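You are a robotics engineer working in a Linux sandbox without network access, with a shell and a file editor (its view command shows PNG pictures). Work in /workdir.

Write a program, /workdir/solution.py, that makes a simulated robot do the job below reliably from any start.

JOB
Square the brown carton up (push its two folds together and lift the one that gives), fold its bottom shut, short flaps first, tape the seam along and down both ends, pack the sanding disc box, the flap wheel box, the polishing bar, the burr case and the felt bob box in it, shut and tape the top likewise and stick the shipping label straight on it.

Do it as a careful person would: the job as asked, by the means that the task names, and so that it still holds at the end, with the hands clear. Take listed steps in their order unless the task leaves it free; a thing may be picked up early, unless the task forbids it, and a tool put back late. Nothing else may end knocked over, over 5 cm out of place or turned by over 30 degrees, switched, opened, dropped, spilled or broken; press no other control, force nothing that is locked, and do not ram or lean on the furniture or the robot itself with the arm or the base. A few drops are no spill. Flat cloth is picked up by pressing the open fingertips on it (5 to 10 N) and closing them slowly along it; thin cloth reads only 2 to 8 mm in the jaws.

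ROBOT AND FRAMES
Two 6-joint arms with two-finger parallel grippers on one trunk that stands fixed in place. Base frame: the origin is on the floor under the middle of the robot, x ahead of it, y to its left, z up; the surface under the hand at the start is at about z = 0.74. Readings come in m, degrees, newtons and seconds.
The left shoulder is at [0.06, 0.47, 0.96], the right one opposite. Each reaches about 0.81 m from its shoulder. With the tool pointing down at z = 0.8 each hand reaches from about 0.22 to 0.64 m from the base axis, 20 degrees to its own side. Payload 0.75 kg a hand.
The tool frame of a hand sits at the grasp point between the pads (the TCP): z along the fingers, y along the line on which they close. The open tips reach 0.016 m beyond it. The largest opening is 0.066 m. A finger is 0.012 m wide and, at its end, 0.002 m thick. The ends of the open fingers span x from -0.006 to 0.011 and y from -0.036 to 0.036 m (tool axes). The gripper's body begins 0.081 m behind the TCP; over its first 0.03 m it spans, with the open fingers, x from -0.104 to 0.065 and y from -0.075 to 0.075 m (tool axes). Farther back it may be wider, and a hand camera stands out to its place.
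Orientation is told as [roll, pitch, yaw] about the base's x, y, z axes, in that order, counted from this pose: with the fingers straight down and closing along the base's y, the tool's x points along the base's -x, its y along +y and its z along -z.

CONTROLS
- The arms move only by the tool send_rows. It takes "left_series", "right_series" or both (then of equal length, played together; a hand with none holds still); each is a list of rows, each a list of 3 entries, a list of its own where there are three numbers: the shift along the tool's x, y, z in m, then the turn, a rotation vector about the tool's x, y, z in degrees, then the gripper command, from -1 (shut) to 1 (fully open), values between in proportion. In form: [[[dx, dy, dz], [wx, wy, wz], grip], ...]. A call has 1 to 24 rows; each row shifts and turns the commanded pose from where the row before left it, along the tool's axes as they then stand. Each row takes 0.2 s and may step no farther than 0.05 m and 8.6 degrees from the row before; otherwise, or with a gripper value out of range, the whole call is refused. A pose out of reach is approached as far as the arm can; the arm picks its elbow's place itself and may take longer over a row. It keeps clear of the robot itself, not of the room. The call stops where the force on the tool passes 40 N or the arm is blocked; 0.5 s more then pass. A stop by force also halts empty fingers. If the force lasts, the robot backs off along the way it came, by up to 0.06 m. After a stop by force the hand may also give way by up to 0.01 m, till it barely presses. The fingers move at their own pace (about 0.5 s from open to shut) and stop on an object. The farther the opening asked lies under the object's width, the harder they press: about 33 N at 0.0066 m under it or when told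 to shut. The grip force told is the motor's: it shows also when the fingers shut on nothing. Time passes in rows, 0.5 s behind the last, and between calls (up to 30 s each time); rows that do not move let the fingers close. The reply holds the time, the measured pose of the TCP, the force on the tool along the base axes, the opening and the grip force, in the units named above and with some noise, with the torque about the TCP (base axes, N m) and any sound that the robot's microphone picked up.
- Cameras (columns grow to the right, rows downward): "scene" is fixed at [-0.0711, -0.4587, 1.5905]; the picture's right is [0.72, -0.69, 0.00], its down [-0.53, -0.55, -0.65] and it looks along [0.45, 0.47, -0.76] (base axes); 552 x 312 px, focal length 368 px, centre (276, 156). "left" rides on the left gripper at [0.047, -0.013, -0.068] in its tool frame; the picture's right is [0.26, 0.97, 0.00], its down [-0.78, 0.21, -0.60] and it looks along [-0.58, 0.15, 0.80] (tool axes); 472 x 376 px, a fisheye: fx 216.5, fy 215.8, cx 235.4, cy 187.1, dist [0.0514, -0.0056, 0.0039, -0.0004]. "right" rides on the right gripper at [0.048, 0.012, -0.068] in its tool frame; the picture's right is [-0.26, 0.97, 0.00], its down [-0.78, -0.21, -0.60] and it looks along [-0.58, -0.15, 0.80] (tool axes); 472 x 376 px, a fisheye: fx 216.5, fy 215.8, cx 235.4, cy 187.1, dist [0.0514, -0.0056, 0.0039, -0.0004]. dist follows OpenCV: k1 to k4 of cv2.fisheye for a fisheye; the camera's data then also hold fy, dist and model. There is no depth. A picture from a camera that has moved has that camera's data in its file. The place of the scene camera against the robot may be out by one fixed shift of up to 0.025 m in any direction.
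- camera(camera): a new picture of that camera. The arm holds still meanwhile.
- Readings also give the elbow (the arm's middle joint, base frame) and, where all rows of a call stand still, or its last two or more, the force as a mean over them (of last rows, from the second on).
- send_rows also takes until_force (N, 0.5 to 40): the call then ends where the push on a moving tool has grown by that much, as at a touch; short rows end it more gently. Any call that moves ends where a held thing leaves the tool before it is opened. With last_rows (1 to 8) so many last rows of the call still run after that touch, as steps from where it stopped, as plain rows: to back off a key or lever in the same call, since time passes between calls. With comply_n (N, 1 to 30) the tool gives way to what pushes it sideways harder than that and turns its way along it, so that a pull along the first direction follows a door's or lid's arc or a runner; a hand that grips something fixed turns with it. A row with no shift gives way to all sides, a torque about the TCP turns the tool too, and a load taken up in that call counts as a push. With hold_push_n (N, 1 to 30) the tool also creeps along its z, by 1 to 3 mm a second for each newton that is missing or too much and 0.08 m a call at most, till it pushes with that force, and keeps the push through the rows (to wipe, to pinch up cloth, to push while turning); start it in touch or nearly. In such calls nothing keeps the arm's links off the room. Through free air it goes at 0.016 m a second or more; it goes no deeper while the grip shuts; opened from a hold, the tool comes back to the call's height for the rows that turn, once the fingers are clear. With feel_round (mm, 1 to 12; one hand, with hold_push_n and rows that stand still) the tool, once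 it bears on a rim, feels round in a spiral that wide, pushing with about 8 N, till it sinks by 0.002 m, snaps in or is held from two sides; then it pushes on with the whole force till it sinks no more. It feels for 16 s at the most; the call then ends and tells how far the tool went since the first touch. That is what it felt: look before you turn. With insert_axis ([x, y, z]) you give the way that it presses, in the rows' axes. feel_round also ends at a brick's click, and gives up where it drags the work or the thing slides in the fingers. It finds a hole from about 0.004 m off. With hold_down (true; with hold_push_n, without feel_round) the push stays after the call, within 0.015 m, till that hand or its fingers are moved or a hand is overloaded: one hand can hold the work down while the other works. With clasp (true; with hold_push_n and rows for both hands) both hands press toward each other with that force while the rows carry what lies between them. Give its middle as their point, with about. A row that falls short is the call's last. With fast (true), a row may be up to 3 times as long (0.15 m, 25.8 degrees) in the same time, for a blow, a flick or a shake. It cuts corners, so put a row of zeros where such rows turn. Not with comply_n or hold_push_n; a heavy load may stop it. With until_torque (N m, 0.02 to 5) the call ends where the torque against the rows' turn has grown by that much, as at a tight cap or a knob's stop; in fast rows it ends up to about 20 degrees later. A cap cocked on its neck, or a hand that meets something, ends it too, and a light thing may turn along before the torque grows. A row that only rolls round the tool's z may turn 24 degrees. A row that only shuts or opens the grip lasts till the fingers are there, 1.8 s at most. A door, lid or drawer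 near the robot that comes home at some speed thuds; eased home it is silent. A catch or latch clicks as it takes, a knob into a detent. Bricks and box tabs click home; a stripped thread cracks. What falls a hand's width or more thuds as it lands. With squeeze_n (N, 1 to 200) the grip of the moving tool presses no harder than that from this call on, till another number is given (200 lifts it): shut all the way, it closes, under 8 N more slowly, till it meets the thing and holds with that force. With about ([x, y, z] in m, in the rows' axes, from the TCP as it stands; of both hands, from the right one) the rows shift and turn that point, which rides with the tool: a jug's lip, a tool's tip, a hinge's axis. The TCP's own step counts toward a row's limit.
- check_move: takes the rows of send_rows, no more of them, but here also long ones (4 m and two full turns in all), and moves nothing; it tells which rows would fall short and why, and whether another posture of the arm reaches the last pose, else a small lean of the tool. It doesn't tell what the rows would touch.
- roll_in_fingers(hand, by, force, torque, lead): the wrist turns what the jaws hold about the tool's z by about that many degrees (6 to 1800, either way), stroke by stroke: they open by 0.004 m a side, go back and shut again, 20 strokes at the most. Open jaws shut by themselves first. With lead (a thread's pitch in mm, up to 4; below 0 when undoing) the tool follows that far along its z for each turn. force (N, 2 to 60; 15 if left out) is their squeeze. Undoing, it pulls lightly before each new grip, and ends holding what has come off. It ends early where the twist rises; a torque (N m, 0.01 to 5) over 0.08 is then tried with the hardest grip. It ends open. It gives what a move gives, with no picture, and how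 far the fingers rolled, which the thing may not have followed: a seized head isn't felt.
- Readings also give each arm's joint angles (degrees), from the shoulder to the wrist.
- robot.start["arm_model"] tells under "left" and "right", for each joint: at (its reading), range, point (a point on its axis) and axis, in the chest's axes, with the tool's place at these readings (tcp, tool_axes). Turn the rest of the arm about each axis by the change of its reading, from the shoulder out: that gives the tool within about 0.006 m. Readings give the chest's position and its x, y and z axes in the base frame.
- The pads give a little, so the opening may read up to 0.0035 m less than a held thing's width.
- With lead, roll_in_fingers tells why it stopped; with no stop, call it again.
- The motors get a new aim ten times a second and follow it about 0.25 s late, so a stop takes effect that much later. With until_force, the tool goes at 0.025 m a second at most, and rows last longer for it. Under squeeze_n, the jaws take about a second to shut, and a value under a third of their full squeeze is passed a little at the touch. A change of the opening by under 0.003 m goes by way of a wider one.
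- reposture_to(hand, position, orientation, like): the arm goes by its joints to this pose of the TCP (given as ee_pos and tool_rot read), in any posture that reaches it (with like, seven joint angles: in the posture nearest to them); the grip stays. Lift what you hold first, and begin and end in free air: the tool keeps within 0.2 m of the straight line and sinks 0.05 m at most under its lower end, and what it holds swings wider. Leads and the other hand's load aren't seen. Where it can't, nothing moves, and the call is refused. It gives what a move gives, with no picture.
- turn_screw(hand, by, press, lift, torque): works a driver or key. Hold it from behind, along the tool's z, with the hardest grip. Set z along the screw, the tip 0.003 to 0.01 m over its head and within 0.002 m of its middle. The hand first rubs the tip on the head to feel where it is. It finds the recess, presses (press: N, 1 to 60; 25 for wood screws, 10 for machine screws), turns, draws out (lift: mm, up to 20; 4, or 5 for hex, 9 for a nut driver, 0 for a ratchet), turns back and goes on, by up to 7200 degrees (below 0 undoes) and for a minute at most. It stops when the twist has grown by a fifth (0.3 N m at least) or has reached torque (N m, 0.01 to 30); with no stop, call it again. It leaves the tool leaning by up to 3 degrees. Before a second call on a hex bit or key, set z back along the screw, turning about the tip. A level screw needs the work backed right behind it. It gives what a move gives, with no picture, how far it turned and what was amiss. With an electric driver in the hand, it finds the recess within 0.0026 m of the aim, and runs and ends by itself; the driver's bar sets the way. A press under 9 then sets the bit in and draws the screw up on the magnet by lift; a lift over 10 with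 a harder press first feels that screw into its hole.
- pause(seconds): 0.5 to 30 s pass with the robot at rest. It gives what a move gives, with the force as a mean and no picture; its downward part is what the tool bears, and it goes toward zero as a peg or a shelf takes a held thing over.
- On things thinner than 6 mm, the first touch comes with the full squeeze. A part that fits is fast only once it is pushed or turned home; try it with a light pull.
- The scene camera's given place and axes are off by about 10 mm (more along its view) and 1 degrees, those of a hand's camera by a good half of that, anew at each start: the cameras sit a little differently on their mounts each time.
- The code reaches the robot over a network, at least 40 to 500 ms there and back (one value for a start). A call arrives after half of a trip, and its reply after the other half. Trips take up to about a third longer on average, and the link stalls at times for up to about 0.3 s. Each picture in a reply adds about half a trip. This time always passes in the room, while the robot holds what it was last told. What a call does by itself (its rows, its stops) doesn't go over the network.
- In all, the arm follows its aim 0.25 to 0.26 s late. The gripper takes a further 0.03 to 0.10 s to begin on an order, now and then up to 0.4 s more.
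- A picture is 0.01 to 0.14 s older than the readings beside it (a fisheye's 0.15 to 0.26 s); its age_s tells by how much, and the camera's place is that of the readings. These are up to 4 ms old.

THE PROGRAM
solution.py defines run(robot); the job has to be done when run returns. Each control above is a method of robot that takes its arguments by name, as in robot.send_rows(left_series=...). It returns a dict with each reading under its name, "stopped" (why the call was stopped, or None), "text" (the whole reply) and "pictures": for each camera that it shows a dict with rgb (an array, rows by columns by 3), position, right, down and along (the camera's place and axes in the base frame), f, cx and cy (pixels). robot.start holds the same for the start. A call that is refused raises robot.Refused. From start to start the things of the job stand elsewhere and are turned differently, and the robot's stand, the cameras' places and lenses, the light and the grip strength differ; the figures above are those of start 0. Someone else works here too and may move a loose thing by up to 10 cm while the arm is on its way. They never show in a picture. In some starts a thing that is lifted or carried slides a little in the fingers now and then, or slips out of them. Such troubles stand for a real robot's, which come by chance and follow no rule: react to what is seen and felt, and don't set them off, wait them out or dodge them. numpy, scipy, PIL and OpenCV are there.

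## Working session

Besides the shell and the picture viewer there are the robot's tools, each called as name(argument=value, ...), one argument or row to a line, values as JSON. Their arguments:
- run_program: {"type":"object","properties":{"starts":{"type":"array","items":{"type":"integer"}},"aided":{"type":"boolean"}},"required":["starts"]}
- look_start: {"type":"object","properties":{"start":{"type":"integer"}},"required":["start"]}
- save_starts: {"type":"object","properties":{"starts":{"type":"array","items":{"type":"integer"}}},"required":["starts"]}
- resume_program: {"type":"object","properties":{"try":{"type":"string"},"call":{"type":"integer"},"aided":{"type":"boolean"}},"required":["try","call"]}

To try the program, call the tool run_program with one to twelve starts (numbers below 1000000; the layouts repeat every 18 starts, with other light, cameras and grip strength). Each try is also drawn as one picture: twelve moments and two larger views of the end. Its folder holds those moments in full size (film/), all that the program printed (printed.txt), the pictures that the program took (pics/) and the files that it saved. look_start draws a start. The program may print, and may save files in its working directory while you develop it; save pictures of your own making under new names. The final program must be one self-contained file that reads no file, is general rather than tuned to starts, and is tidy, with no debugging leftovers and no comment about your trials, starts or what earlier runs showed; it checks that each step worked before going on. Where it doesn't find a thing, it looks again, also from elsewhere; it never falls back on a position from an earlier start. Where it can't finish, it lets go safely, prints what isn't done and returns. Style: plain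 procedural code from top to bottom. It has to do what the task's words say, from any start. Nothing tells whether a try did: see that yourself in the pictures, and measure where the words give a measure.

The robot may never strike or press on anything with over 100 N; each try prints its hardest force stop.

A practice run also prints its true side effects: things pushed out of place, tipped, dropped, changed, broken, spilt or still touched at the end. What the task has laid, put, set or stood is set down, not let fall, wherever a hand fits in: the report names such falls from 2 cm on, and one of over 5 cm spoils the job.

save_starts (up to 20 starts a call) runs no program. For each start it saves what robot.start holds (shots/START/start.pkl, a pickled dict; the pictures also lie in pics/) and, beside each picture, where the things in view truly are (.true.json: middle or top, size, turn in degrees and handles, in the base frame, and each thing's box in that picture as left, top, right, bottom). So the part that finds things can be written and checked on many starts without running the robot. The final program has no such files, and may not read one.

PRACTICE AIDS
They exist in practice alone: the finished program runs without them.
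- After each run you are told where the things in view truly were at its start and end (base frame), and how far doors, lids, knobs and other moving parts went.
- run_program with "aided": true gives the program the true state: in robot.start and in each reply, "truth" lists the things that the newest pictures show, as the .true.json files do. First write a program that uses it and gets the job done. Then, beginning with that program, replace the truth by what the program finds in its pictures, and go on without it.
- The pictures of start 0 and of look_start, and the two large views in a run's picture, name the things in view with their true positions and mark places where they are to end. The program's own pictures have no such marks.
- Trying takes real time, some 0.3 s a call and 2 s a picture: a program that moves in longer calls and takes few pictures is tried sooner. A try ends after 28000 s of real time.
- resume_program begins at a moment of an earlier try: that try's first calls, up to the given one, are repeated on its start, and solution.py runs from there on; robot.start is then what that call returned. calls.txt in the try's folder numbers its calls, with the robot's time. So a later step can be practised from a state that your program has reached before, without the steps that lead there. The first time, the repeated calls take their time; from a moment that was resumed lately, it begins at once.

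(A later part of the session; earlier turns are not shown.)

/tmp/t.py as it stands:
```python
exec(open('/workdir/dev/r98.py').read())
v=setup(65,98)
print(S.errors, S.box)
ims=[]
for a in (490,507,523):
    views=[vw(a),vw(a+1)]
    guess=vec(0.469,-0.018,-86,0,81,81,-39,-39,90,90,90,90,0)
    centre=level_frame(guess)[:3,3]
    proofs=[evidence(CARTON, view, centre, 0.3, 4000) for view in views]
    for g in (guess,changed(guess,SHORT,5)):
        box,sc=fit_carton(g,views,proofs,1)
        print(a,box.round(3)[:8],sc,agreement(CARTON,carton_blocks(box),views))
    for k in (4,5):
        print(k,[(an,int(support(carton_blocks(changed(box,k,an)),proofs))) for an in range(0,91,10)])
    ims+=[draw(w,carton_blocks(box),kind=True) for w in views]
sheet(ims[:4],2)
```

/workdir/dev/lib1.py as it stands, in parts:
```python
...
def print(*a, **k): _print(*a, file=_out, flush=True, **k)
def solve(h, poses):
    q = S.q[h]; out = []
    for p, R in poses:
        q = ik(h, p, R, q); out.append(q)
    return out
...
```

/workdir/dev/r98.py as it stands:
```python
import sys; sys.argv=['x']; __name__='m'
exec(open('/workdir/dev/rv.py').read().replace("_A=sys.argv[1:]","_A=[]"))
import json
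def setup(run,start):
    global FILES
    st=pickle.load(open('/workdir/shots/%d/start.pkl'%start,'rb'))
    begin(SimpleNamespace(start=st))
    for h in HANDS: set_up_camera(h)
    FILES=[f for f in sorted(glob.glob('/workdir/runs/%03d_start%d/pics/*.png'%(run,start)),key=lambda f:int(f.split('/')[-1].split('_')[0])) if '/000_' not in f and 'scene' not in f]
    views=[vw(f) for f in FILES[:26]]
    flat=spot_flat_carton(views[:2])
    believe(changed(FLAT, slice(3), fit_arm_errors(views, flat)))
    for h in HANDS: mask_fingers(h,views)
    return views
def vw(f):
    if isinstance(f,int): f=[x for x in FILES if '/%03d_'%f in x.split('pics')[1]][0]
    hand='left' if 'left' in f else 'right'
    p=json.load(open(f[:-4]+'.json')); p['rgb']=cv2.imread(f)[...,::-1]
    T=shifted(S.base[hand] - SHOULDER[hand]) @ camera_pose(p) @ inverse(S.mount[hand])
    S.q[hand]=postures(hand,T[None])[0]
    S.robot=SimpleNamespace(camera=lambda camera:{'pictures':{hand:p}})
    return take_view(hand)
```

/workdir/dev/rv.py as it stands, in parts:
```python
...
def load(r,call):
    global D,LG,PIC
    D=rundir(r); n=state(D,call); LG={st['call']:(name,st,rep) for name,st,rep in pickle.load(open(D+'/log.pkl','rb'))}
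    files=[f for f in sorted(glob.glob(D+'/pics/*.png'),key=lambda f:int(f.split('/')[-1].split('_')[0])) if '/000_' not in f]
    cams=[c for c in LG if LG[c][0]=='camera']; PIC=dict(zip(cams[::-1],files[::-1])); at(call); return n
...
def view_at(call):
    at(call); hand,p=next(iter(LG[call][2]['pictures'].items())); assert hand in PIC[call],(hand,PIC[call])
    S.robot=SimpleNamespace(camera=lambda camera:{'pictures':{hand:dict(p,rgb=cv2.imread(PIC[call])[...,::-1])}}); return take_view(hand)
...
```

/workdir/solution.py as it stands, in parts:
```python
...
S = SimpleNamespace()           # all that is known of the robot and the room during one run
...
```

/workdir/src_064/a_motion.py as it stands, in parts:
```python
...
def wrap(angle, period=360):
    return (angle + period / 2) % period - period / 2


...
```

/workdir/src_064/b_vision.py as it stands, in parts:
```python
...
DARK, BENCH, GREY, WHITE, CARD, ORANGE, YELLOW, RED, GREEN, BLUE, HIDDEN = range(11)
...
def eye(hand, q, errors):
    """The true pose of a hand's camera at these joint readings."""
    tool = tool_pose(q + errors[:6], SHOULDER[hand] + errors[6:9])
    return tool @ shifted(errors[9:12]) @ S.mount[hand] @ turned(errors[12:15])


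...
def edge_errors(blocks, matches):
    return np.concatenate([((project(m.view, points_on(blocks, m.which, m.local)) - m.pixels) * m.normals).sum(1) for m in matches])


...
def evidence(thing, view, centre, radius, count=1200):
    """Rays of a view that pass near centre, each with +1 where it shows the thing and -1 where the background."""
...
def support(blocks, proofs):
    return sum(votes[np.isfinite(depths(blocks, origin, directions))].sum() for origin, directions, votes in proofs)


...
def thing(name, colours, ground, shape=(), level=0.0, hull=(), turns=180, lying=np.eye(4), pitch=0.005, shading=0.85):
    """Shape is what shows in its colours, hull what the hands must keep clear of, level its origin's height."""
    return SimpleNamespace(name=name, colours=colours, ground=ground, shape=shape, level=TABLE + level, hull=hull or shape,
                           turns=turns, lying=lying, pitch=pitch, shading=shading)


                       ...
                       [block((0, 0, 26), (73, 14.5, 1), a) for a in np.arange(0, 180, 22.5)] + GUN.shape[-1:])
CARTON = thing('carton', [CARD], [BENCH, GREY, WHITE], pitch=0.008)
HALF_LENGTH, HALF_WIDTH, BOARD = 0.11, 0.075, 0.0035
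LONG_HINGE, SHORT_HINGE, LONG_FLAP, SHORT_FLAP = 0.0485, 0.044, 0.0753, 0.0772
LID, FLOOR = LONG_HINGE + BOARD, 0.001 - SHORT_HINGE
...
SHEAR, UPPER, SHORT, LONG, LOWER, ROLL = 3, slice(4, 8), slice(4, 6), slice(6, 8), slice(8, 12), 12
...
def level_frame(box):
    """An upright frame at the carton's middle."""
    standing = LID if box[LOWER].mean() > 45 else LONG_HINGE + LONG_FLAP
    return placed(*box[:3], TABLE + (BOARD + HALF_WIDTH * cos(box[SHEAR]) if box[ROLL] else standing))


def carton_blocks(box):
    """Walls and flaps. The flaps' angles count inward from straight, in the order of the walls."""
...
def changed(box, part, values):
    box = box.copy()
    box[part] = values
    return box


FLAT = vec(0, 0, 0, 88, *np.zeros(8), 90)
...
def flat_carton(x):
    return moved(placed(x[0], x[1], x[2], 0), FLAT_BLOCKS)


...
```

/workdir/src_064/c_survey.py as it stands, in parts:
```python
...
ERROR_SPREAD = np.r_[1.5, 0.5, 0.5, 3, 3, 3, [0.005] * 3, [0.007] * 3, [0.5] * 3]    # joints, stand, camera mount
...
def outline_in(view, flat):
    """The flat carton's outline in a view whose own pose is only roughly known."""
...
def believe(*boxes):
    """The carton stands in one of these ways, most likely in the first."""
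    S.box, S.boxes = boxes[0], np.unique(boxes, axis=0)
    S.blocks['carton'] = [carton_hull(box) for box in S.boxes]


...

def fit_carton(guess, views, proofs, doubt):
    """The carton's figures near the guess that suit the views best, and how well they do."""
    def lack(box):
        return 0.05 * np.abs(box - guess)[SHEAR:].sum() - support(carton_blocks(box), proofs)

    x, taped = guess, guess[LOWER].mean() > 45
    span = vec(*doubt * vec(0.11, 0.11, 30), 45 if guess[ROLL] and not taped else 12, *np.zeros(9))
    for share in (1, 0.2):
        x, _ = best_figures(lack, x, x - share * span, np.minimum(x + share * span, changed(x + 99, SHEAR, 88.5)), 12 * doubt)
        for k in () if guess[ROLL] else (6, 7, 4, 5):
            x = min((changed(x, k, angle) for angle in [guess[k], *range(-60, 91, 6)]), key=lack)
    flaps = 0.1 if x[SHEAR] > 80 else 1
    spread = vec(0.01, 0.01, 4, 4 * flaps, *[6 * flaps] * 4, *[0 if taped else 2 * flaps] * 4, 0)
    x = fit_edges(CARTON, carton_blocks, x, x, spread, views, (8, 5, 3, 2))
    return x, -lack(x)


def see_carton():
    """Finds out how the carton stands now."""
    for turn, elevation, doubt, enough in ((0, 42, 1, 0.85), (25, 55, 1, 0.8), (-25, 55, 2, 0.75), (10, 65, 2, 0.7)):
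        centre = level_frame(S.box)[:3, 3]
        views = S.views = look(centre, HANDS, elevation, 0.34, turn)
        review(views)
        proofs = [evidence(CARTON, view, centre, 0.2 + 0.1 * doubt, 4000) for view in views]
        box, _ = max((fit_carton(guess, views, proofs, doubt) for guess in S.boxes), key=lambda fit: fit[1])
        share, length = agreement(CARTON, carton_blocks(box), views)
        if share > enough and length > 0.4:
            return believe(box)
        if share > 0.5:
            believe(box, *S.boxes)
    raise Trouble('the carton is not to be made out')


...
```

View /workdir/view/a.png

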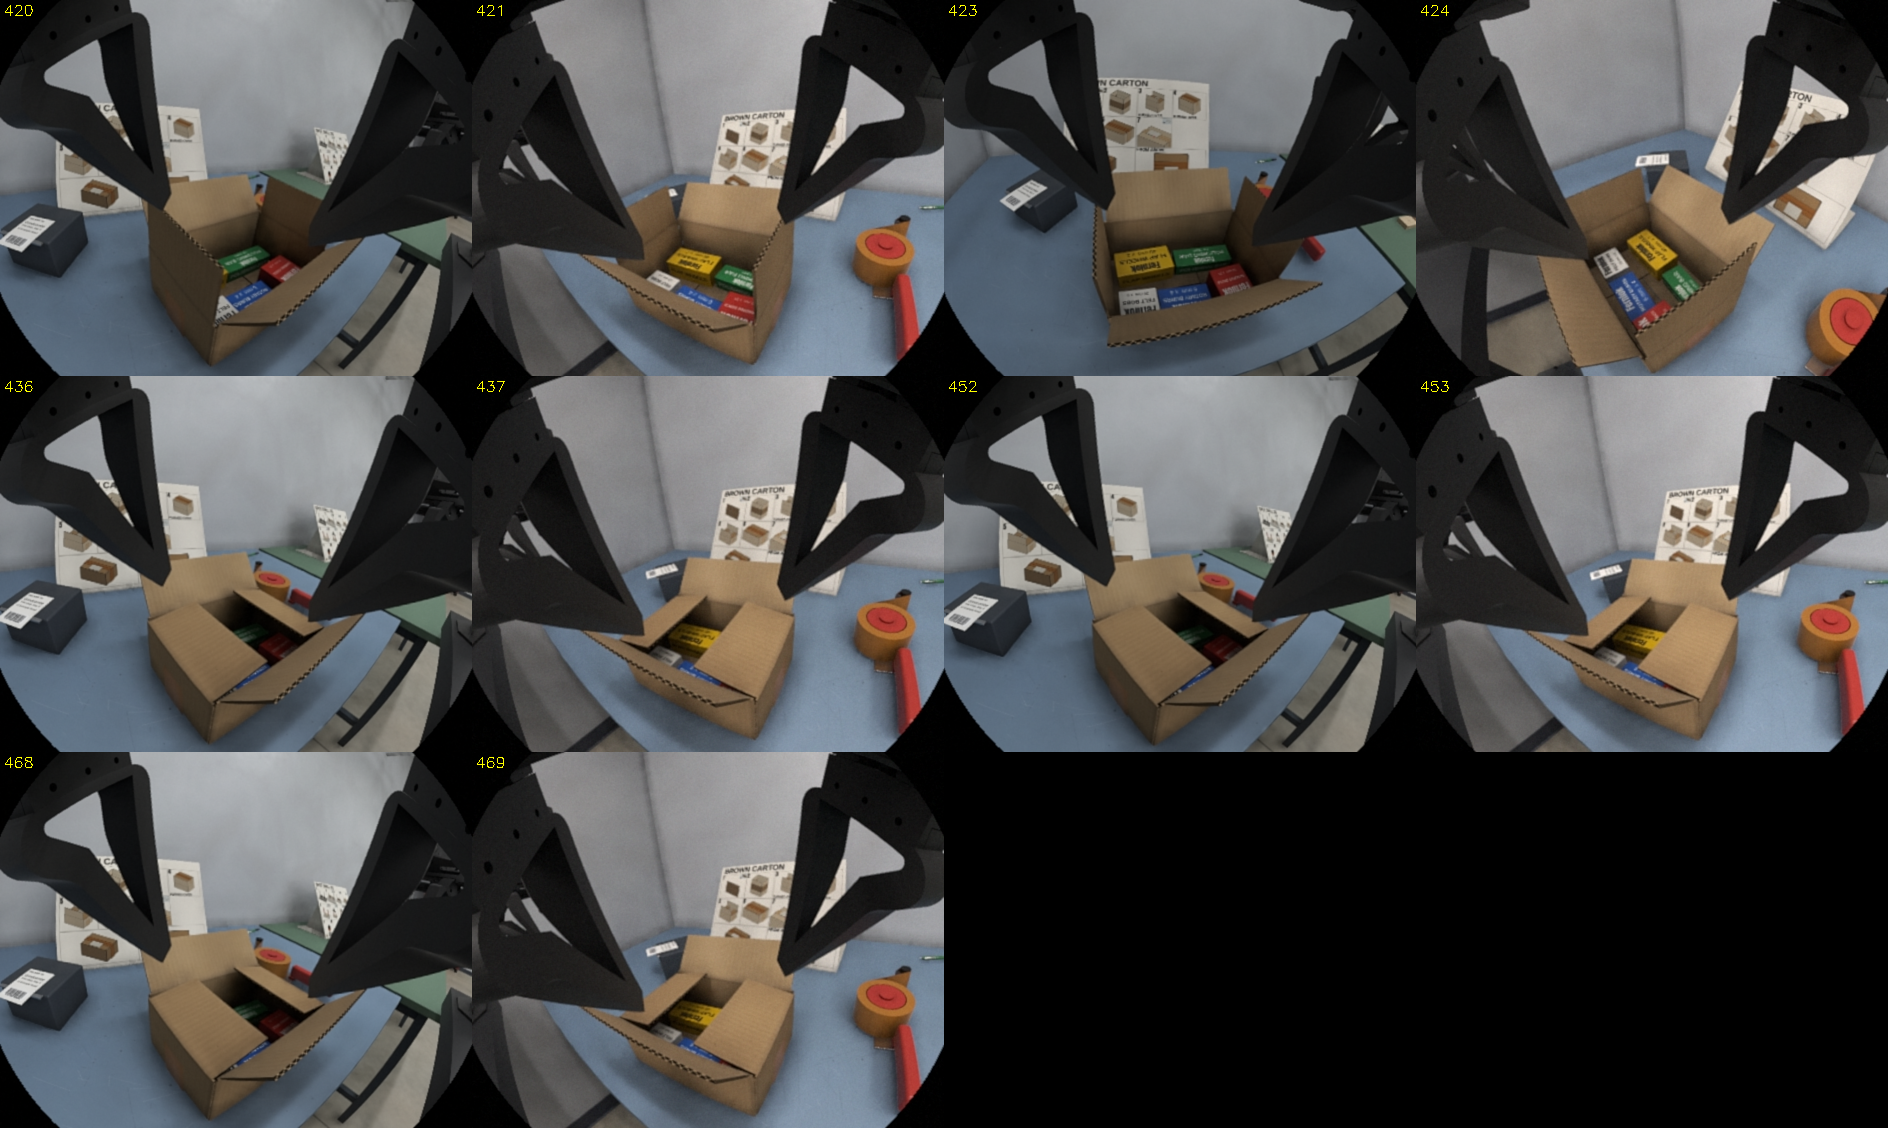

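```bash
cd /workdir && ls runs/065_start98/pics/*.png | head -60 | xargs -n1 basename | tr '\n' ' '; grep camera runs/065_start98/calls.txt | head -40 | cut -d' ' -f1 | tr '\n' ' '; cat dev/picsat.py; sed -n 212,220p src/a_motion.py
```

```text
000_left.png 000_right.png 000_scene.png 004_left.png 005_right.png 008_left.png 009_right.png 013_left.png 015_left.png 020_left.png 024_left.png 027_left.png 032_left.png 034_left.png 039_left.png 045_left.png 050_left.png 054_left.png 063_right.png 067_right.png 072_right.png 076_right.png 081_right.png 086_right.png 092_right.png 095_right.png 099_right.png 102_right.png 106_right.png 111_left.png 112_right.png 128_left.png 129_right.png 147_left.png 148_right.png 158_left.png 159_right.png 172_left.png 173_right.png 175_right.png 188_left.png 189_right.png 192_right.png 195_right.png 206_left.png 207_right.png 209_right.png 213_right.png 216_right.png 224_right.png 251_left.png 252_right.png 254_right.png 271_left.png 272_right.png 288_left.png 289_right.png 297_left.png 298_right.png 309_left.png 4 5 7 8 11 13 17 20 22 26 28 32 36 40 43 49 52 56 59 63 67 72 74 78 80 83 87 88 101 102 117 118 126 127 138 139 141 152 153 156 """picsat.py RUN_START first last [cols scale]: the pictures taken in these calls"""
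import sys,glob,cv2,numpy as np
n,s=sys.argv[1].split('_'); d='/workdir/runs/%03d_start%s'%(int(n),s)
L=[l.split() for l in open(d+'/calls.txt') if l[0].isdigit()]; cams=[int(l[0]) for l in L if l[3]=='camera']
fs=sorted(glob.glob(d+'/pics/*.png'),key=lambda f:int(f.split('/')[-1].split('_')[0])); P=dict(zip(cams[::-1],fs[::-1]))
cols=int(sys.argv[4]) if sys.argv[4:] else 8; sc=float(sys.argv[5]) if sys.argv[5:] else .45
ims=[]
for c in cams:
    if int(sys.argv[2])<=c<=int(sys.argv[3]):
        im=np.ascontiguousarray(cv2.resize(cv2.imread(P[c]),None,fx=sc,fy=sc,interpolation=cv2.INTER_AREA)[::-1,::-1]); cv2.putText(im,str(c),(3,15),0,.5,(0,255,255),1); ims.append(im)
ims+=[ims[0]*0]*(-len(ims)%cols)
cv2.imwrite('/workdir/view/a.png',np.vstack([np.hstack(ims[i:i+cols]) for i in range(0,len(ims),cols)]))
def postures(hand, poses):
    """The easier of the two runs of postures that give these tool poses."""
    Q = joints_for(hand, poses)
    flipped = np.column_stack([Q[:, :3], wrap(Q[:, 3:] * [1, -1, 1] + [180, 0, 180])])
    return min(Q, flipped, key=lambda run: tightness(joint_margins(run)) + np.abs(run[0] - S.q[hand]).max() / 1000)


def jacobian(q, point):
    """Row i: how a point given in the tool's frame moves per radian of joint i."""
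```

```bash
cd /workdir && python - <<'EOF'
import re
s=open('dev/r98.py').read()
s=s.replace("    believe(changed(FLAT","    signs(views,flat)\n    believe(changed(FLAT")
s+='''
def flip(v): v.q=np.r_[v.q[:3], wrap(v.q[3:] * [1, -1, 1] + [180, 0, 180])]
def signs(views,flat):
    M=[m for m in (outline_in(v,flat) for v in views) if m]; print(len(M),'matches')
    x0=np.r_[flat,np.zeros(31)]; sp=np.r_[0.05, 0.05, 10, 0.3, ERROR_SPREAD, ERROR_SPREAD]
    def err(m,x):
        v=m.view; v.pose=eye(v.hand,v.q,x[4:19] if v.hand=='left' else x[19:]); return edge_errors(flat_carton(x),[m])+x[3]
    L=[]
    for m in M:
        two=[]
        for _ in range(2):
            e=err(m,x0); J=np.column_stack([(err(m,x0+.001*sp[i]*np.eye(34)[i])-e)/.001 for i in range(34)]); two.append((J.T@J,J.T@e,e@e)); flip(m.view)
        L.append(two)
    def cost(s):
        A,b,c=(sum(l[k][i] for l,k in zip(L,s)) for i in range(3)); return c-b@np.linalg.solve(A+np.eye(34),b)
    best=(1e99,0); fixed=[any(m.view is v for v in views[:4]) for m in M]
    for r in range(30):
        s=np.random.randint(0,2,len(M))*~np.array(fixed); c=cost(s)
        for _ in range(4):
            for i in range(len(M)):
                if fixed[i]: continue
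                s[i]^=1; c2=cost(s)
                if c2<c: c=c2
                else: s[i]^=1
        if c<best[0]: best=(c,s.copy())
    print(best)
    for m,k in zip(M,best[1]):
        if k: flip(m.view)
    for v in views: v.pose=eye(v.hand,v.q,np.zeros(15))
'''
open('dev/r98.py','w').write(s)
EOF
python /tmp/t.py
```

```text
26 matches
(np.float64(1463.2524541990715), array([0, 0, 0, 0, 0, 1, 1, 1, 1, 1, 1, 1, 1, 1, 1, 0, 1, 1, 0, 0, 1, 1, 1, 1, 1, 1]))
{'left': array([-0.835,  0.103,  0.041,  1.95 ,  0.558,  0.055, -0.001,  0.   ,  0.   , -0.001,  0.001, -0.   ,  0.355, -0.217, -0.165]), 'right': array([-0.831, -0.479, -0.39 ,  1.986,  3.592, -2.43 ,  0.001, -0.   , -0.004, -0.006,  0.001, -0.006,  0.115,  0.155,  0.018])} [  0.462  -0.01  -90.465  88.      0.      0.      0.      0.      0.      0.      0.      0.     90.   ]
490 [  0.463  -0.019 -86.472  -0.551  47.528  81.227 -42.13  -40.071] 1443.0774583095097 (np.float64(0.8833333333333333), np.float64(1.272))
490 [  0.463  -0.019 -86.515  -0.611  36.599  60.04  -42.049 -40.092] 1435.4304196340127 (np.float64(0.8548387096774194), np.float64(1.272))
4 [(0, 1393), (10, 1402), (20, 1412), (30, 1427), (40, 1442), (50, 1442), (60, 1439), (70, 1439), (80, 1439), (90, 1439)]
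5 [(0, 1387), (10, 1392), (20, 1402), (30, 1414), (40, 1425), (50, 1434), (60, 1440), (70, 1440), (80, 1440), (90, 1440)]
507 [  0.463  -0.02  -86.239  -0.305  81.075  81.269 -42.103 -40.075] 1423.7586171032913 (np.float64(0.8615384615384616), np.float64(1.344))
507 [  0.463  -0.02  -86.233  -0.352  36.328  60.049 -42.058 -40.068] 1415.4572488035526 (np.float64(0.845), np.float64(1.352))
4 [(0, 1379), (10, 1387), (20, 1396), (30, 1410), (40, 1421), (50, 1425), (60, 1424), (70, 1424), (80, 1424), (90, 1424)]
5 [(0, 1369), (10, 1373), (20, 1381), (30, 1395), (40, 1405), (50, 1415), (60, 1420), (70, 1420), (80, 1420), (90, 1420)]
523 [  0.462  -0.02  -86.513  -0.024  47.386  81.229 -41.24  -39.778] 1413.1557258462772 (np.float64(0.883248730964467), np.float64(1.3920000000000001))
523 [  0.462  -0.02  -86.507   0.008  47.338  60.048 -41.549 -39.806] 1409.9625385861343 (np.float64(0.8883248730964467), np.float64(1.4000000000000001))
4 [(0, 1367), (10, 1375), (20, 1386), (30, 1400), (40, 1414), (50, 1414), (60, 1412), (70, 1412), (80, 1412), (90, 1412)]
5 [(0, 1364), (10, 1368), (20, 1376), (30, 1390), (40, 1400), (50, 1410), (60, 1415), (70, 1415), (80, 1415), (90, 1415)]
```

```bash
cd /workdir && cat dev/harness.py | cut -c1-260 && grep -e SEEN -e STEP runs/064_start84/out.txt | cut -c1-220 | head -50; ls runs/064_start84 | tr '\n' ' '; ls -d runs/06*/ | tr '\n' ' '; nproc
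```

```text
# ================= dev harness
import pickle, base64, zlib, time, traceback
np.set_printoptions(precision=3, suppress=True, linewidth=220)
LOG, TRUTH, OUTF, N = [], {}, [], [CALL0]
def say(*a):
    if not OUTF: OUTF.append(open('out.txt', 'w'))
    OUTF[0].write('%d t%d ' % (N[0], S.last.get('t', 0)) + ' '.join(map(str, a)) + '\n'); OUTF[0].flush()
class Tap:
    def __init__(s, robot): s.r = robot; s.start = robot.start; s.Refused = robot.Refused
    def __getattr__(s, name):
        def call(**k):
            r = getattr(s.r, name)(**k); N[0] += 1
            d = {a: b for a, b in r.items() if a not in ('pictures', 'text')}
            d['pictures'] = {c: {a: b for a, b in p.items() if a != 'rgb'} for c, p in r.get('pictures', {}).items()}
            TRUTH.update({t['name']: dict(t, call=N[0]) for t in r.get('truth', [])})
            who = [f.name for f in traceback.extract_stack()]
            LOG.append((name, dict({a: dict(getattr(S, a)) for a in ('q', 'aim', 'way', 'bias', 'push', 'opening')}, call=N[0], who=who[who.index('run'):]), d))
            if r.get('stopped') or 'out of reach' in r.get('text', ''): say('STOP', r.get('stopped'), r['text'][:160].replace('\n', ' '))
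            if r.get('heard'): say('heard', r['heard'])
            return r
        return call
def true_box():
    T = {n[13:]: t for n, t in TRUTH.items() if n.startswith('brown carton')}
    if '' not in T or 'back wall' not in T: return ''
    old = lambda t: '?' * (t['call'] < N[0] - 2)
    c = (np.array(T['']['centre']) + T['back wall']['centre']) / 2
    ax = max((t for n, t in T.items() if n.endswith('flap') and n[0] in 'fb'), key=lambda t: t['call'])['axis']
    w = max((T[n] for n in T if n.endswith('wall')), key=lambda t: t['call'])
    s = '(%.1f %.1f %.0f)%s yaw %.1f tilt %s wall %s%s' % (*(c * 1000), old(T['']) or old(T['back wall']), wrap(atan(ax[1], ax[0]) + 70, 180) - 70, T[''].get('tilt'), 180 - w['now'] if 'back' in w['name'] else w['now'], old(w))
    for end in ('bottom', 'top'):
        s += ' ' + end[0] + '[' + ' '.join('%d%s' % (T[n]['now'], old(T[n])) if n in T else '-' for n in ['%s %s flap' % (k, end) for k in ('right', 'left', 'back', 'front')]) + ']'
    return s
def show_box(b): return '(%.1f %.1f) yaw %.1f wall %.0f up%s low%s roll %d' % (b[0] * 1000, b[1] * 1000, b[2], 90 - b[3], b[UPPER].round().astype(int), b[LOWER].round().astype(int), b[ROLL])
def save_state():
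    d = {k: v for k, v in vars(S).items() if k not in ('robot', 'views')}; d['last'] = {k: v for k, v in S.last.items() if k != 'pictures'}
    open('state_%d.pkl' % N[0], 'wb').write(zlib.compress(pickle.dumps(d)))
def caller(): return [f.name for f in traceback.extract_stack() if f.name not in ('work', 'carry_out', 'insist', 'caller', 'wrapped', '<lambda>', 'after_perform', 'perform')][-1]
def after(name, hook):
    f = globals()[name]
    def wrapped(*a, **k):
        t = time.process_time(); r = f(*a, **k); S.cpu = time.process_time() - t; hook(r, *a); return r
    globals()[name] = wrapped
def snap(*cams):
    for c in cams or ['scene']: S.robot.camera(camera=c)
def hands_text(hands): return ' '.join('%s err%s F%s w%.1f' % (h[0], ((measured(h) - meant(h))[:3, 3] * 1000).round().astype(int), np.round(S.last[h + '_ft_force']).astype(int), S.last[h + '_grip_width'] * 1000) for h in hands)
def gun_text():
    g = TRUTH.get('red tape gun')
    if not g or g['call'] < N[0] or not S.load['right'].weight > 2: return ''
    M = shifted(getattr(S, 'common', ZERO)) @ measured('right'); G = M @ inverse(gun_hold()); d = unit(np.subtract(g['centre'], g['handles'][0]))
    z = unit(G[:3, 2] - d * (G[:3, 2] @ d)); x = turned(z, -10.2)[:3, :3] @ d; y = np.cross(z, x); roller = g['centre'] + .1405 * x - .0505 * y
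    B = inverse(shifted(getattr(S, 'common', ZERO)) @ level_frame(S.box)); xb, zb, xg = B[:3, :3] @ x, B[:3, :3] @ z, G[:3, :3].T @ x
    A = shifted(getattr(S, 'common', ZERO)) @ tool_pose(S.aim['right'] + S.errors['right'][:6], S.base['right']) @ inverse(gun_hold())
    mm = lambda p: (p * 1000).round().astype(int)
    return 'roller%s meas%s aim%s lead %.0f tilt %d droop%+.1f pry%+.1f c%s M%s' % (mm(apply(B, roller)), mm(apply(B @ G, ROLLER)), mm(apply(B @ A, ROLLER)), atan(xb[0], -xb[2]), 90 - g.get('tilt', 0),
        atan(-xg[2], xg[0]), atan(xg[1], xg[0]), mm(apply(inverse(G), np.array(g['centre'])) - [-.0355, -.0105, 0]), (G[:3, :3].T @ S.last['right_ft_torque']).round(1))
def after_perform(r, script, *a):
    say('  ', caller(), hands_text(sorted({h for b in script for h in b.acts})), '|', true_box() if len(script) > 1 else '', gun_text())
    if len(script) > 2 and S.step in SNAP: snap()
def after_note(r, it, pose):
    t = TRUTH.get(it.name)
    if t:
        P = placed(*t['centre'][:2], t['yaw'] + 90 * (it is LABEL), t['centre'][2]) @ shifted(vec(.0355, .0105, 0) * (it is GUN))
    say('   place', it.name, pose[:3, 3], round(yaw_of(pose)), *(['err', ((pose - P)[:3, 3] * 1000).round(1), round(wrap(yaw_of(pose) - yaw_of(P), 90), 1), 'tilt', t.get('tilt')] if t else []))
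after('perform', after_perform); after('note_place', after_note)
def note_common():
    T = [TRUTH.get(n) for n in ('brown carton', 'brown carton back wall')]
    if all(t and t['call'] > N[0] - 3 for t in T) and abs(S.box[SHEAR]) < 20: S.common = np.r_[((np.array(T[0]['centre']) + T[1]['centre']) / 2)[:2] - S.box[:2], 0]
after('see_carton', lambda r, *a: (note_common(), say(' SEEN', show_box(S.box), 'cpu %.0f' % S.cpu), TRUTH and say(' TRUE', true_box()), save_state()))
after('calibrate', lambda r: say(' errors', *[S.errors[h][:6].round(1) for h in HANDS], 'bias', *[S.bias[h].round(2) for h in HANDS], '\n SEEN', show_box(S.box), '\n TRUE', true_box()))
after('see_gun_hold', lambda r: say('   hold', ((r - gun_hold())[:3, 3] * 1000).round(), round(atan(r[0, 2], -r[2, 2]) - DROOP, 1), 'est', (1000 * apply(inverse(level_frame(S.box)) @ measured('right') @ inverse(r), ROLLER)).round(), gun_text()))
after('is_top_up', lambda r: say(' TOPUP', r))
after('label_near', lambda r, *a: say('   label', (r[:2, 3] * 1000).round(), round(yaw_of(r), 1), TRUTH.get('shipping label')))
after('is_taped', lambda r: say(' TAPED', r))
after('agreement', lambda r, it, *a: it is CARTON and S.step and say('   agreement %.2f %.2f' % r))
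_trouble_init = Trouble.__init__
def _noted(self, *a): _trouble_init(self, *a); say('TROUBLE', *a, [f.name for f in traceback.extract_stack() if f.name != 'wrapped'][-6:-1])
Trouble.__init__ = _noted
def run(robot):
    if RESUME:
        S.gun_out = False; vars(S).update(pickle.loads(zlib.decompress(base64.b64decode(RESUME)))); S.robot = Tap(robot)
    else:
        S.step = 0; S.last = robot.start; begin(Tap(robot))
    result = 'ok'
    try:
        if 'experiment' in globals(): experiment()
        else:
            for S.step in range(S.step if FIRST is None else FIRST, min(LAST + 1, len(STEPS))):
                save_state(); say('STEP', S.step, STEPS[S.step][0]); STEPS[S.step][1]()
            S.step += 1; save_state()
            if LAST >= len(STEPS): finish()
    except Trouble as e: result = 'FAILED in %d: %s' % (S.step, e)
    except Exception: result = 'CRASH in %d' % S.step; say(traceback.format_exc()[-1200:])
    say('END', result, 'cpu', round(time.process_time())); print(result)
    pickle.dump(LOG, open('log.pkl', 'wb'))
0 t0 STEP 0 finding the things
 SEEN (437.6 133.0) yaw -54.8 wall 2 up[0 0 0 0] low[0 0 0 0] roll 90 
91 t190 STEP 1 squaring the carton up
100 t244  SEEN (347.5 55.7) yaw -86.2 wall 2 up[0 0 0 0] low[0 0 0 0] roll 90 cpu 4
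117 t312  SEEN (347.4 34.0) yaw -86.8 wall 92 up[ 0  3 -3  0] low[0 2 1 0] roll 90 cpu 6
117 t312 STEP 2 turning it bottom up
131 t371  SEEN (376.4 74.4) yaw -81.5 wall 89 up[6 4 1 6] low[1 0 0 1] roll 0 cpu 6
131 t371 STEP 3 folding the short bottom flaps
140 t409  SEEN (377.0 74.6) yaw -81.1 wall 90 up[81 81  1  2] low[2 0 0 2] roll 0 cpu 5
140 t409 STEP 4 folding the long bottom flaps
152 t468  SEEN (375.3 74.4) yaw -80.5 wall 90 up[82 83 90 53] low[ 2 -1  0  3] roll 0 cpu 6
152 t468 STEP 5 taping the bottom
172 t554  SEEN (338.0 9.7) yaw -25.0 wall 90 up[84 90 52 52] low[2 0 0 2] roll 0 cpu 17
209 t675  SEEN (339.5 14.3) yaw -25.7 wall 91 up[90 90 91 90] low[ 2 -1  1  1] roll 0 cpu 6
253 t797  SEEN (340.2 12.0) yaw -26.4 wall 90 up[90 90 90 90] low[2 0 1 2] roll 0 cpu 6
257 t809 STEP 6 turning it top up
274 t863  SEEN (391.5 28.6) yaw -78.7 wall 90 up[-1  7  3  5] low[90 90 90 90] roll 90 cpu 7
290 t923  SEEN (351.9 -1.3) yaw -87.4 wall 91 up[10  8  7  6] low[90 90 90 90] roll 0 cpu 10
290 t923 STEP 7 spreading the top flaps
298 t950  SEEN (347.9 -0.1) yaw -89.0 wall 90 up[ 10   8 -43 -39] low[90 90 90 90] roll 0 cpu 6
298 t950 STEP 8 packing the five things
321 t1024  SEEN (344.6 1.1) yaw -89.0 wall 91 up[  4   6 -44 -42] low[90 90 90 90] roll 0 cpu 9
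341 t1075  SEEN (343.3 0.3) yaw -88.7 wall 90 up[ 10   7 -43 -39] low[90 90 90 90] roll 0 cpu 3
363 t1126  SEEN (341.2 0.3) yaw -89.0 wall 90 up[ 10   9 -43 -39] low[90 90 90 90] roll 0 cpu 3
383 t1173  SEEN (339.5 -0.1) yaw -89.0 wall 90 up[ 10   8 -44 -39] low[90 90 90 90] roll 0 cpu 3
404 t1225  SEEN (339.8 -0.2) yaw -89.2 wall 91 up[ 10   8 -43 -39] low[90 90 90 90] roll 0 cpu 3
404 t1225 STEP 9 folding the short top flaps
423 t1279  SEEN (341.1 -0.1) yaw -89.3 wall 90 up[ 72  91 -43 -41] low[90 90 90 90] roll 0 cpu 14
423 t1279 STEP 10 folding the long top flaps
434 t1331  SEEN (444.8 123.9) yaw -92.0 wall 90 up[ 85  92 -43 -41] low[90 90 90 90] roll 0 cpu 8
446 t1390  SEEN (446.0 124.5) yaw -92.3 wall 90 up[81 92 90 62] low[90 90 90 90] roll 0 cpu 6
446 t1390 STEP 11 taping the top
465 t1487  SEEN (407.9 -4.7) yaw -31.3 wall 92 up[90 92 55 58] low[90 90 90 90] roll 0 cpu 37
485 t1597  SEEN (371.1 5.8) yaw -25.3 wall 91 up[90 92 56 58] low[90 90 90 90] roll 0 cpu 60
523 t1728  SEEN (371.1 6.0) yaw -26.0 wall 90 up[90 90 95 88] low[90 90 90 90] roll 0 cpu 16
525 t1741 STEP 12 sticking the label on
547 t1823 STEP 13 putting the tape gun back
calls.txt film film.png log.pkl out.txt pics printed.txt solution.py state_0.pkl state_100.pkl state_117.pkl state_131.pkl state_140.pkl state_152.pkl state_172.pkl state_209.pkl state_253.pkl state_257.pkl state_274.pkl state_290.pkl state_298.pkl state_321.pkl state_341.pkl state_363.pkl state_383.pkl state_404.pkl state_423.pkl state_434.pkl state_446.pkl state_465.pkl state_485.pkl state_523.pkl state_525.pkl state_547.pkl state_91.pkl runs/060_start47/ runs/061_start60/ runs/061_start61/ runs/061_start62/ runs/061_start63/ runs/061_start64/ runs/061_start65/ runs/061_start66/ runs/061_start67/ runs/061_start68/ runs/061_start69/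 runs/061_start70/ runs/061_start71/ runs/062_start72/ runs/062_start73/ runs/062_start74/ runs/062_start75/ runs/062_start76/ runs/062_start77/ runs/062_start78/ runs/062_start79/ runs/062_start80/ runs/062_start81/ runs/062_start82/ runs/062_start83/ runs/063_start77/ runs/064_start84/ runs/064_start85/ runs/064_start86/ runs/064_start87/ runs/064_start88/ runs/064_start89/ runs/064_start90/ runs/064_start91/ runs/064_start92/ runs/064_start93/ runs/064_start95/ runs/064_start97/ runs/065_start100/ runs/065_start101/ runs/065_start102/ runs/065_start103/ runs/065_start104/ runs/065_start105/ runs/065_start106/ runs/065_start107/ runs/065_start112/ runs/065_start113/ runs/065_start98/ runs/065_start99/ 2
```

```bash
cd /workdir && rm -rf src_065 && cp -r src src_065 && cp solution.py solution_065.py && cat rep.py | head -20; python - <<'EOF'
import re
p='/workdir/src/c_survey.py'; s=open(p).read()
s=s.replace('''def fit_carton(guess, views, proofs, doubt):
    """The carton's figures near the guess that suit the views best, and how well they do."""
    def lack(box):
        return 0.05 * np.abs(box - guess)[SHEAR:].sum() - support(carton_blocks(box), proofs)
''','''def fit_carton(guess, views, card, contents, doubt):
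    """The carton's figures near the guess that suit the views best, and how well they do.

    The carton should cover the rays that show card, and its upper flaps none of those that show its contents.
    """
    def lack(box):
        blocks = carton_blocks(box)
        return 0.15 * np.abs(box - guess)[SHEAR:].sum() - support(blocks, card) + support(blocks[1::3], contents)
''')
s=s.replace('''        proofs = [evidence(CARTON, view, centre, 0.2 + 0.1 * doubt, 4000) for view in views]
        box, _ = max((fit_carton(guess, views, proofs, doubt) for guess in S.boxes), key=lambda fit: fit[1])
''','''        card = [evidence(CARTON, view, centre, 0.2 + 0.1 * doubt, 4000) for view in views]
        contents = [evidence(CONTENTS, view, centre, 0.2 + 0.1 * doubt, 4000) for view in views if S.packed]
        box, _ = max((fit_carton(guess, views, card, contents, doubt) for guess in S.boxes), key=lambda fit: fit[1])
''')
open(p,'w').write(s)
p='/workdir/src/b_vision.py'; s=open(p).read()
s=s.replace('''pitch=0.008)
HALF_LENGTH''','''pitch=0.008)
CONTENTS = thing('contents', [RED, YELLOW, GREEN, BLUE], [])
HALF_LENGTH''')
open(p,'w').write(s)
EOF
grep -n "fit_carton\|CONTENTS" src/*.py
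cat > dev/evflap.py <<'EOF'
import re,time
old={}; O=open('/workdir/src_065/c_survey.py').read(); exec(O[O.index('def fit_carton'):O.index('def see_carton')].replace('def fit_carton','def old_fit'))
def both_fits(views,guesses):
    centre=level_frame(guesses[0])[:3,3]
    card=[evidence(CARTON,v,centre,.3,4000) for v in views]; con=[evidence(CONTENTS,v,centre,.3,4000) for v in views]
    out=[]
    for f in (lambda g:old_fit(g,views,card,1),lambda g:fit_carton(g,views,card,con,1)):
        fits=[f(g) for g in guesses]; b=max(fits,key=lambda t:t[1])[0]
        out.append('%s %s'%((b[:3]*[1000,1000,1]).round(),b[UPPER].round().astype(int)))
    return ' new '.join(out)
def ev(runs):
  for d in runs:
    L=open(d+'/out.txt').read().split('\n'); step=0; rows=[]
    for i,l in enumerate(L):
        if ' STEP ' in l: step=int(l.split()[3])
        if ' SEEN' in l and step>=8: rows.append((step,int(l.split()[0]),L[i+1].split(' t[')[-1]))
    pick=[[r for r in rows if r[0]==8][-1:],[r for r in rows if r[0]==9][-1:],[r for r in rows if r[0]==10][-1:],[r for r in rows if r[0]==11][-1:]]
    for step,call,true in sum(pick,[]):
        n,s=re.findall(r'(\d+)_start(\d+)',d)[0]; load(n+'_'+s,call); views=[view_at(call-1),view_at(call)]; b=S.box
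        G={8:[changed(b,SHORT,81),b],9:[changed(b,SHORT,81),changed(b,SHORT,8)],10:[changed(b,LONG,55),changed(b,LONG,-40)],11:[changed(b,UPPER,90),changed(b,LONG,55)]}[step]
        print(n,s,step,'true [',true,'old',both_fits(views,G),flush=True)
EOF
(timeout 570 python dev/rv.py dev/evflap.py "ev(sorted(glob.glob('/workdir/runs/064_*/'))[:6])" > /tmp/e1.txt 2>&1 &  timeout 570 python dev/rv.py dev/evflap.py "ev(sorted(glob.glob('/workdir/runs/064_*/'))[6:])" > /tmp/e2.txt 2>&1; wait); cat /tmp/e1.txt /tmp/e2.txt
```

```text
import re
def _p(f): return '/workdir/src/%s.py'%f if '/' not in f else f
def rep(f,*pairs):
    p=_p(f); s=open(p).read()
    for a,b in zip(pairs[::2],pairs[1::2]):
        if s.count(a)==1: s=s.replace(a,b)
        else: print('NOT REPLACED',f,s.count(a),a[:80])
    open(p,'w').write(s)
def fun(f,new,after=None):
    """replace top-level function(s) by name; new ones go behind the one before (or behind `after`)"""
    p=_p(f); s=open(p).read(); find=lambda name: re.search(r'^def %s\(.*?(?=\n\n\n|\n?\Z)'%name,s,re.S|re.M)
    last=find(after).end() if after else None
    for part in re.split(r'\n\n\n(?=def )',new.strip('\n')):
        m=find(re.match(r'def (\w+)',part).group(1))
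        if m: s=s[:m.start()]+part+s[m.end():]; last=m.start()+len(part)
        else:
            last=len(s.rstrip('\n')) if last is None else last; s=s[:last]+'\n\n\n'+part+s[last:]; last+=3+len(part)
    open(p,'w').write(s)
def drop(f,*names):
    p=_p(f); s=open(p).read()
src/b_vision.py:248:CONTENTS = thing('contents', [RED, YELLOW, GREEN, BLUE], [])
src/c_survey.py:272:def fit_carton(guess, views, card, contents, doubt):
src/c_survey.py:300:        contents = [evidence(CONTENTS, view, centre, 0.2 + 0.1 * doubt, 4000) for view in views if S.packed]
src/c_survey.py:301:        box, _ = max((fit_carton(guess, views, card, contents, doubt) for guess in S.boxes), key=lambda fit: fit[1])
064 84 8 true [ 0 0 -40 -40?] old [340.  -0. -89.] [ 10   8 -43 -39] new [340.  -0. -89.] [  5   8 -43 -39]
064 84 9 true [ 77 79 -40 -40] old [341.  -0. -89.] [ 66  82 -43 -41] new [341.  -0. -89.] [ 81  82 -43 -41]
064 84 10 true [ 87 87 53 52] old [446. 125. -92.] [81 80 90 56] new [446. 125. -92.] [81 92 57 63]
064 84 11 true [ 90 90 90 90] old [371.   6. -26.] [90 90 95 88] new [371.   6. -26.] [90 90 92 88]
064 85 8 true [ 0 0 -39 -43?] old [346.   3. -88.] [ 10   9 -45 -40] new [346.   3. -88.] [  9   7 -45 -40]
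064 85 9 true [ 77 79 -39 -42] old [346.   1. -88.] [ 81  82 -44 -40] new [346.   1. -88.] [ 84  91 -44 -40]
064 85 10 true [ 87 87 53 52] old [440. 100. -73.] [86 90 55 55] new [440. 100. -73.] [86 90 55 55]
064 85 11 true [ 90 90 90 90] old [407. -13. -30.] [90 90 91 91] new [407. -13. -30.] [90 90 91 91]
064 86 8 true [ 0 0 -39 -39] old [345.   1. -91.] [  2   8 -42 -38] new [345.   1. -91.] [  1   6 -43 -38]
064 86 9 true [ 77 79 -39 -39] old [345.   1. -91.] [ 82  84 -43 -38] new [345.   0. -91.] [ 82  91 -43 -38]
064 86 10 true [ 87 87 53 52] old [436.  91. -72.] [92 91 91 69] new [436.  91. -72.] [92 91 55 57]
064 86 11 true [ 90 90 90 90] old [417. -60. -37.] [90 90 90 90] new [417. -60. -37.] [90 90 90 90]
064 87 8 true [ 0 0 -40 -41] old [352.   2. -88.] [  9   7 -43 -40] new [352.   2. -88.] [  8   6 -42 -40]
064 87 9 true [ 77 79 -40 -41] old [353.   1. -87.] [ 81  82 -42 -40] new [353.   2. -87.] [ 84  82 -42 -40]
064 87 10 true [ 88 88 53 53] old [435. 101. -73.] [87 83 93 67] new [435. 101. -73.] [87 83 91 65]
064 87 11 true [ 90 90 90 90] old [385.   5. -29.] [90 90 88 87] new [385.   5. -29.] [90 90 93 87]
064 88 8 true [ 0 0 -39 -39] old [348.  -7. -89.] [  5   8 -41 -38] new [348.  -7. -89.] [  5  -2 -42 -38]
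064 88 9 true [ 77 79 -39 -39] old [347.  -7. -89.] [ 81  81 -41 -38] new [347.  -7. -89.] [ 84  81 -41 -38]
064 88 10 true [ 87 87 53 52] old [413.  51. -71.] [83 90 93 56] new [413.  51. -71.] [84 90 56 57]
064 88 11 true [ 90 90 90 90] old [418. -33. -34.] [90 90 91 90] new [418. -33. -33.] [90 90 91 90]
064 89 8 true [ 0 0 -40 -43] old [337.   0. -90.] [  6   9 -44 -38] new [337.  -0. -90.] [  6   3 -44 -39]
064 89 9 true [ 77 79 -40 -43?] old [337.   1. -90.] [ 81  81 -44 -38] new [337.   2. -90.] [ 84  81 -44 -38]
064 89 10 true [ 87 87 53 53] old [442.  96. -75.] [91 90 91 58] new [442.  96. -75.] [91 90 91 58]
064 89 11 true [ 90 90 90 90] old [402. -44. -35.] [90 90 91 88] new [402. -44. -35.] [90 90 91 88]
064 90 8 true [ 0 0 -39 -40?] old [357.   1. -89.] [  6   6 -40 -39] new [358.   1. -88.] [  5   5 -41 -40]
064 90 9 true [ 77 79 -39 -40] old [359.   1. -88.] [ 81  81 -41 -40] new [359.   1. -88.] [ 81  85 -41 -40]
064 90 10 true [ 87 87 53 52] old [439.  98. -75.] [90 85 96 57] new [439.  99. -75.] [90 85 97 56]
064 90 11 true [ 90 90 90 90] old [394. -71. -38.] [90 90 89 90] new [394. -71. -38.] [90 90 89 91]
064 91 8 true [ 0 0 -38 -40] old [372.  -2. -48.] [  1   0 -42 -40] new [372.  -2. -48.] [  1   0 -42 -40]
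064 91 9 true [ 77 79 -38 -40] old [474.  17. -81.] [ 81  81 -42 -39] new [474.  17. -81.] [ 84  81 -42 -39]
064 91 10 true [ 87 87 53 52] old [459. 136. -87.] [90 86 91 66] new [459. 136. -87.] [90 86 91 66]
064 91 11 true [ 90 90 90 90] old [398. -66. -37.] [90 90 93 87] new [398. -66. -37.] [90 90 93 85]
064 92 8 true [ 0 0 -38 -40] old [371.  -3. -87.] [  8   9 -43 -38] new [371.  -2. -87.] [  7   9 -43 -37]
064 92 9 true [ 77 79 -38 -40] old [370.  -2. -87.] [ 81  82 -43 -37] new [370.  -2. -87.] [ 84  82 -42 -37]
064 92 10 true [ 87 87 53 52] old [459. 131. -89.] [85 82 91 63] new [459. 131. -89.] [85 82 60 63]
064 92 11 true [ 90 90 90 90] old [412. -70. -37.] [90 90 91 88] new [412. -70. -37.] [90 90 92 88]
064 93 8 true [ 0 0 -40 -42?] old [339.   1. -91.] [  9   9 -44 -38] new [339.   1. -90.] [  1   8 -44 -38]
064 93 9 true [ 77 79 -40 -42] old [341.   0. -91.] [ 82  82 -45 -39] new [341.   0. -91.] [ 82  82 -45 -39]
064 93 10 true [ 87 87 53 53] old [439.  93. -77.] [90 83 90 58] new [439.  93. -77.] [90 83 55 61]
064 93 11 true [ 90 90 90 90] old [386. -44. -34.] [90 90 92 87] new [386. -44. -34.] [90 90 90 88]
064 95 8 true [ 0 0 -41 -41] old [343.   2. -87.] [  7   8 -41 -39] new [343.   2. -87.] [ -1   7 -41 -39]
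064 95 9 true [ 77 79 -41 -41] old [343.   0. -87.] [ 81  84 -42 -39] new [343.   0. -87.] [ 84  85 -42 -39]
064 95 10 true [ 87 87 53 52] old [422.  91. -76.] [82 90 93 47] new [422.  91. -76.] [82 90 93 57]
064 95 11 true [ 90 90 90 90] old [406.  -6. -32.] [90 90 93 89] new [406.  -6. -32.] [90 90 93 89]
064 97 8 true [ 0 0 -40 -43?] old [341.   7. -92.] [  8   7 -45 -39] new [341.   7. -92.] [  1   6 -45 -39]
064 97 9 true [ 77 79 -40 -43] old [341.   5. -92.] [ 81  91 -45 -39] new [342.   5. -92.] [ 81  85 -45 -39]
064 97 10 true [ 87 87 53 52] old [442.  95. -77.] [86 83 91 57] new [442.  95. -77.] [84 83 94 57]
064 97 11 true [ 90 90 90 90] old [408. -58. -37.] [90 90 95 88] new [408. -58. -37.] [90 90 95 88]
```

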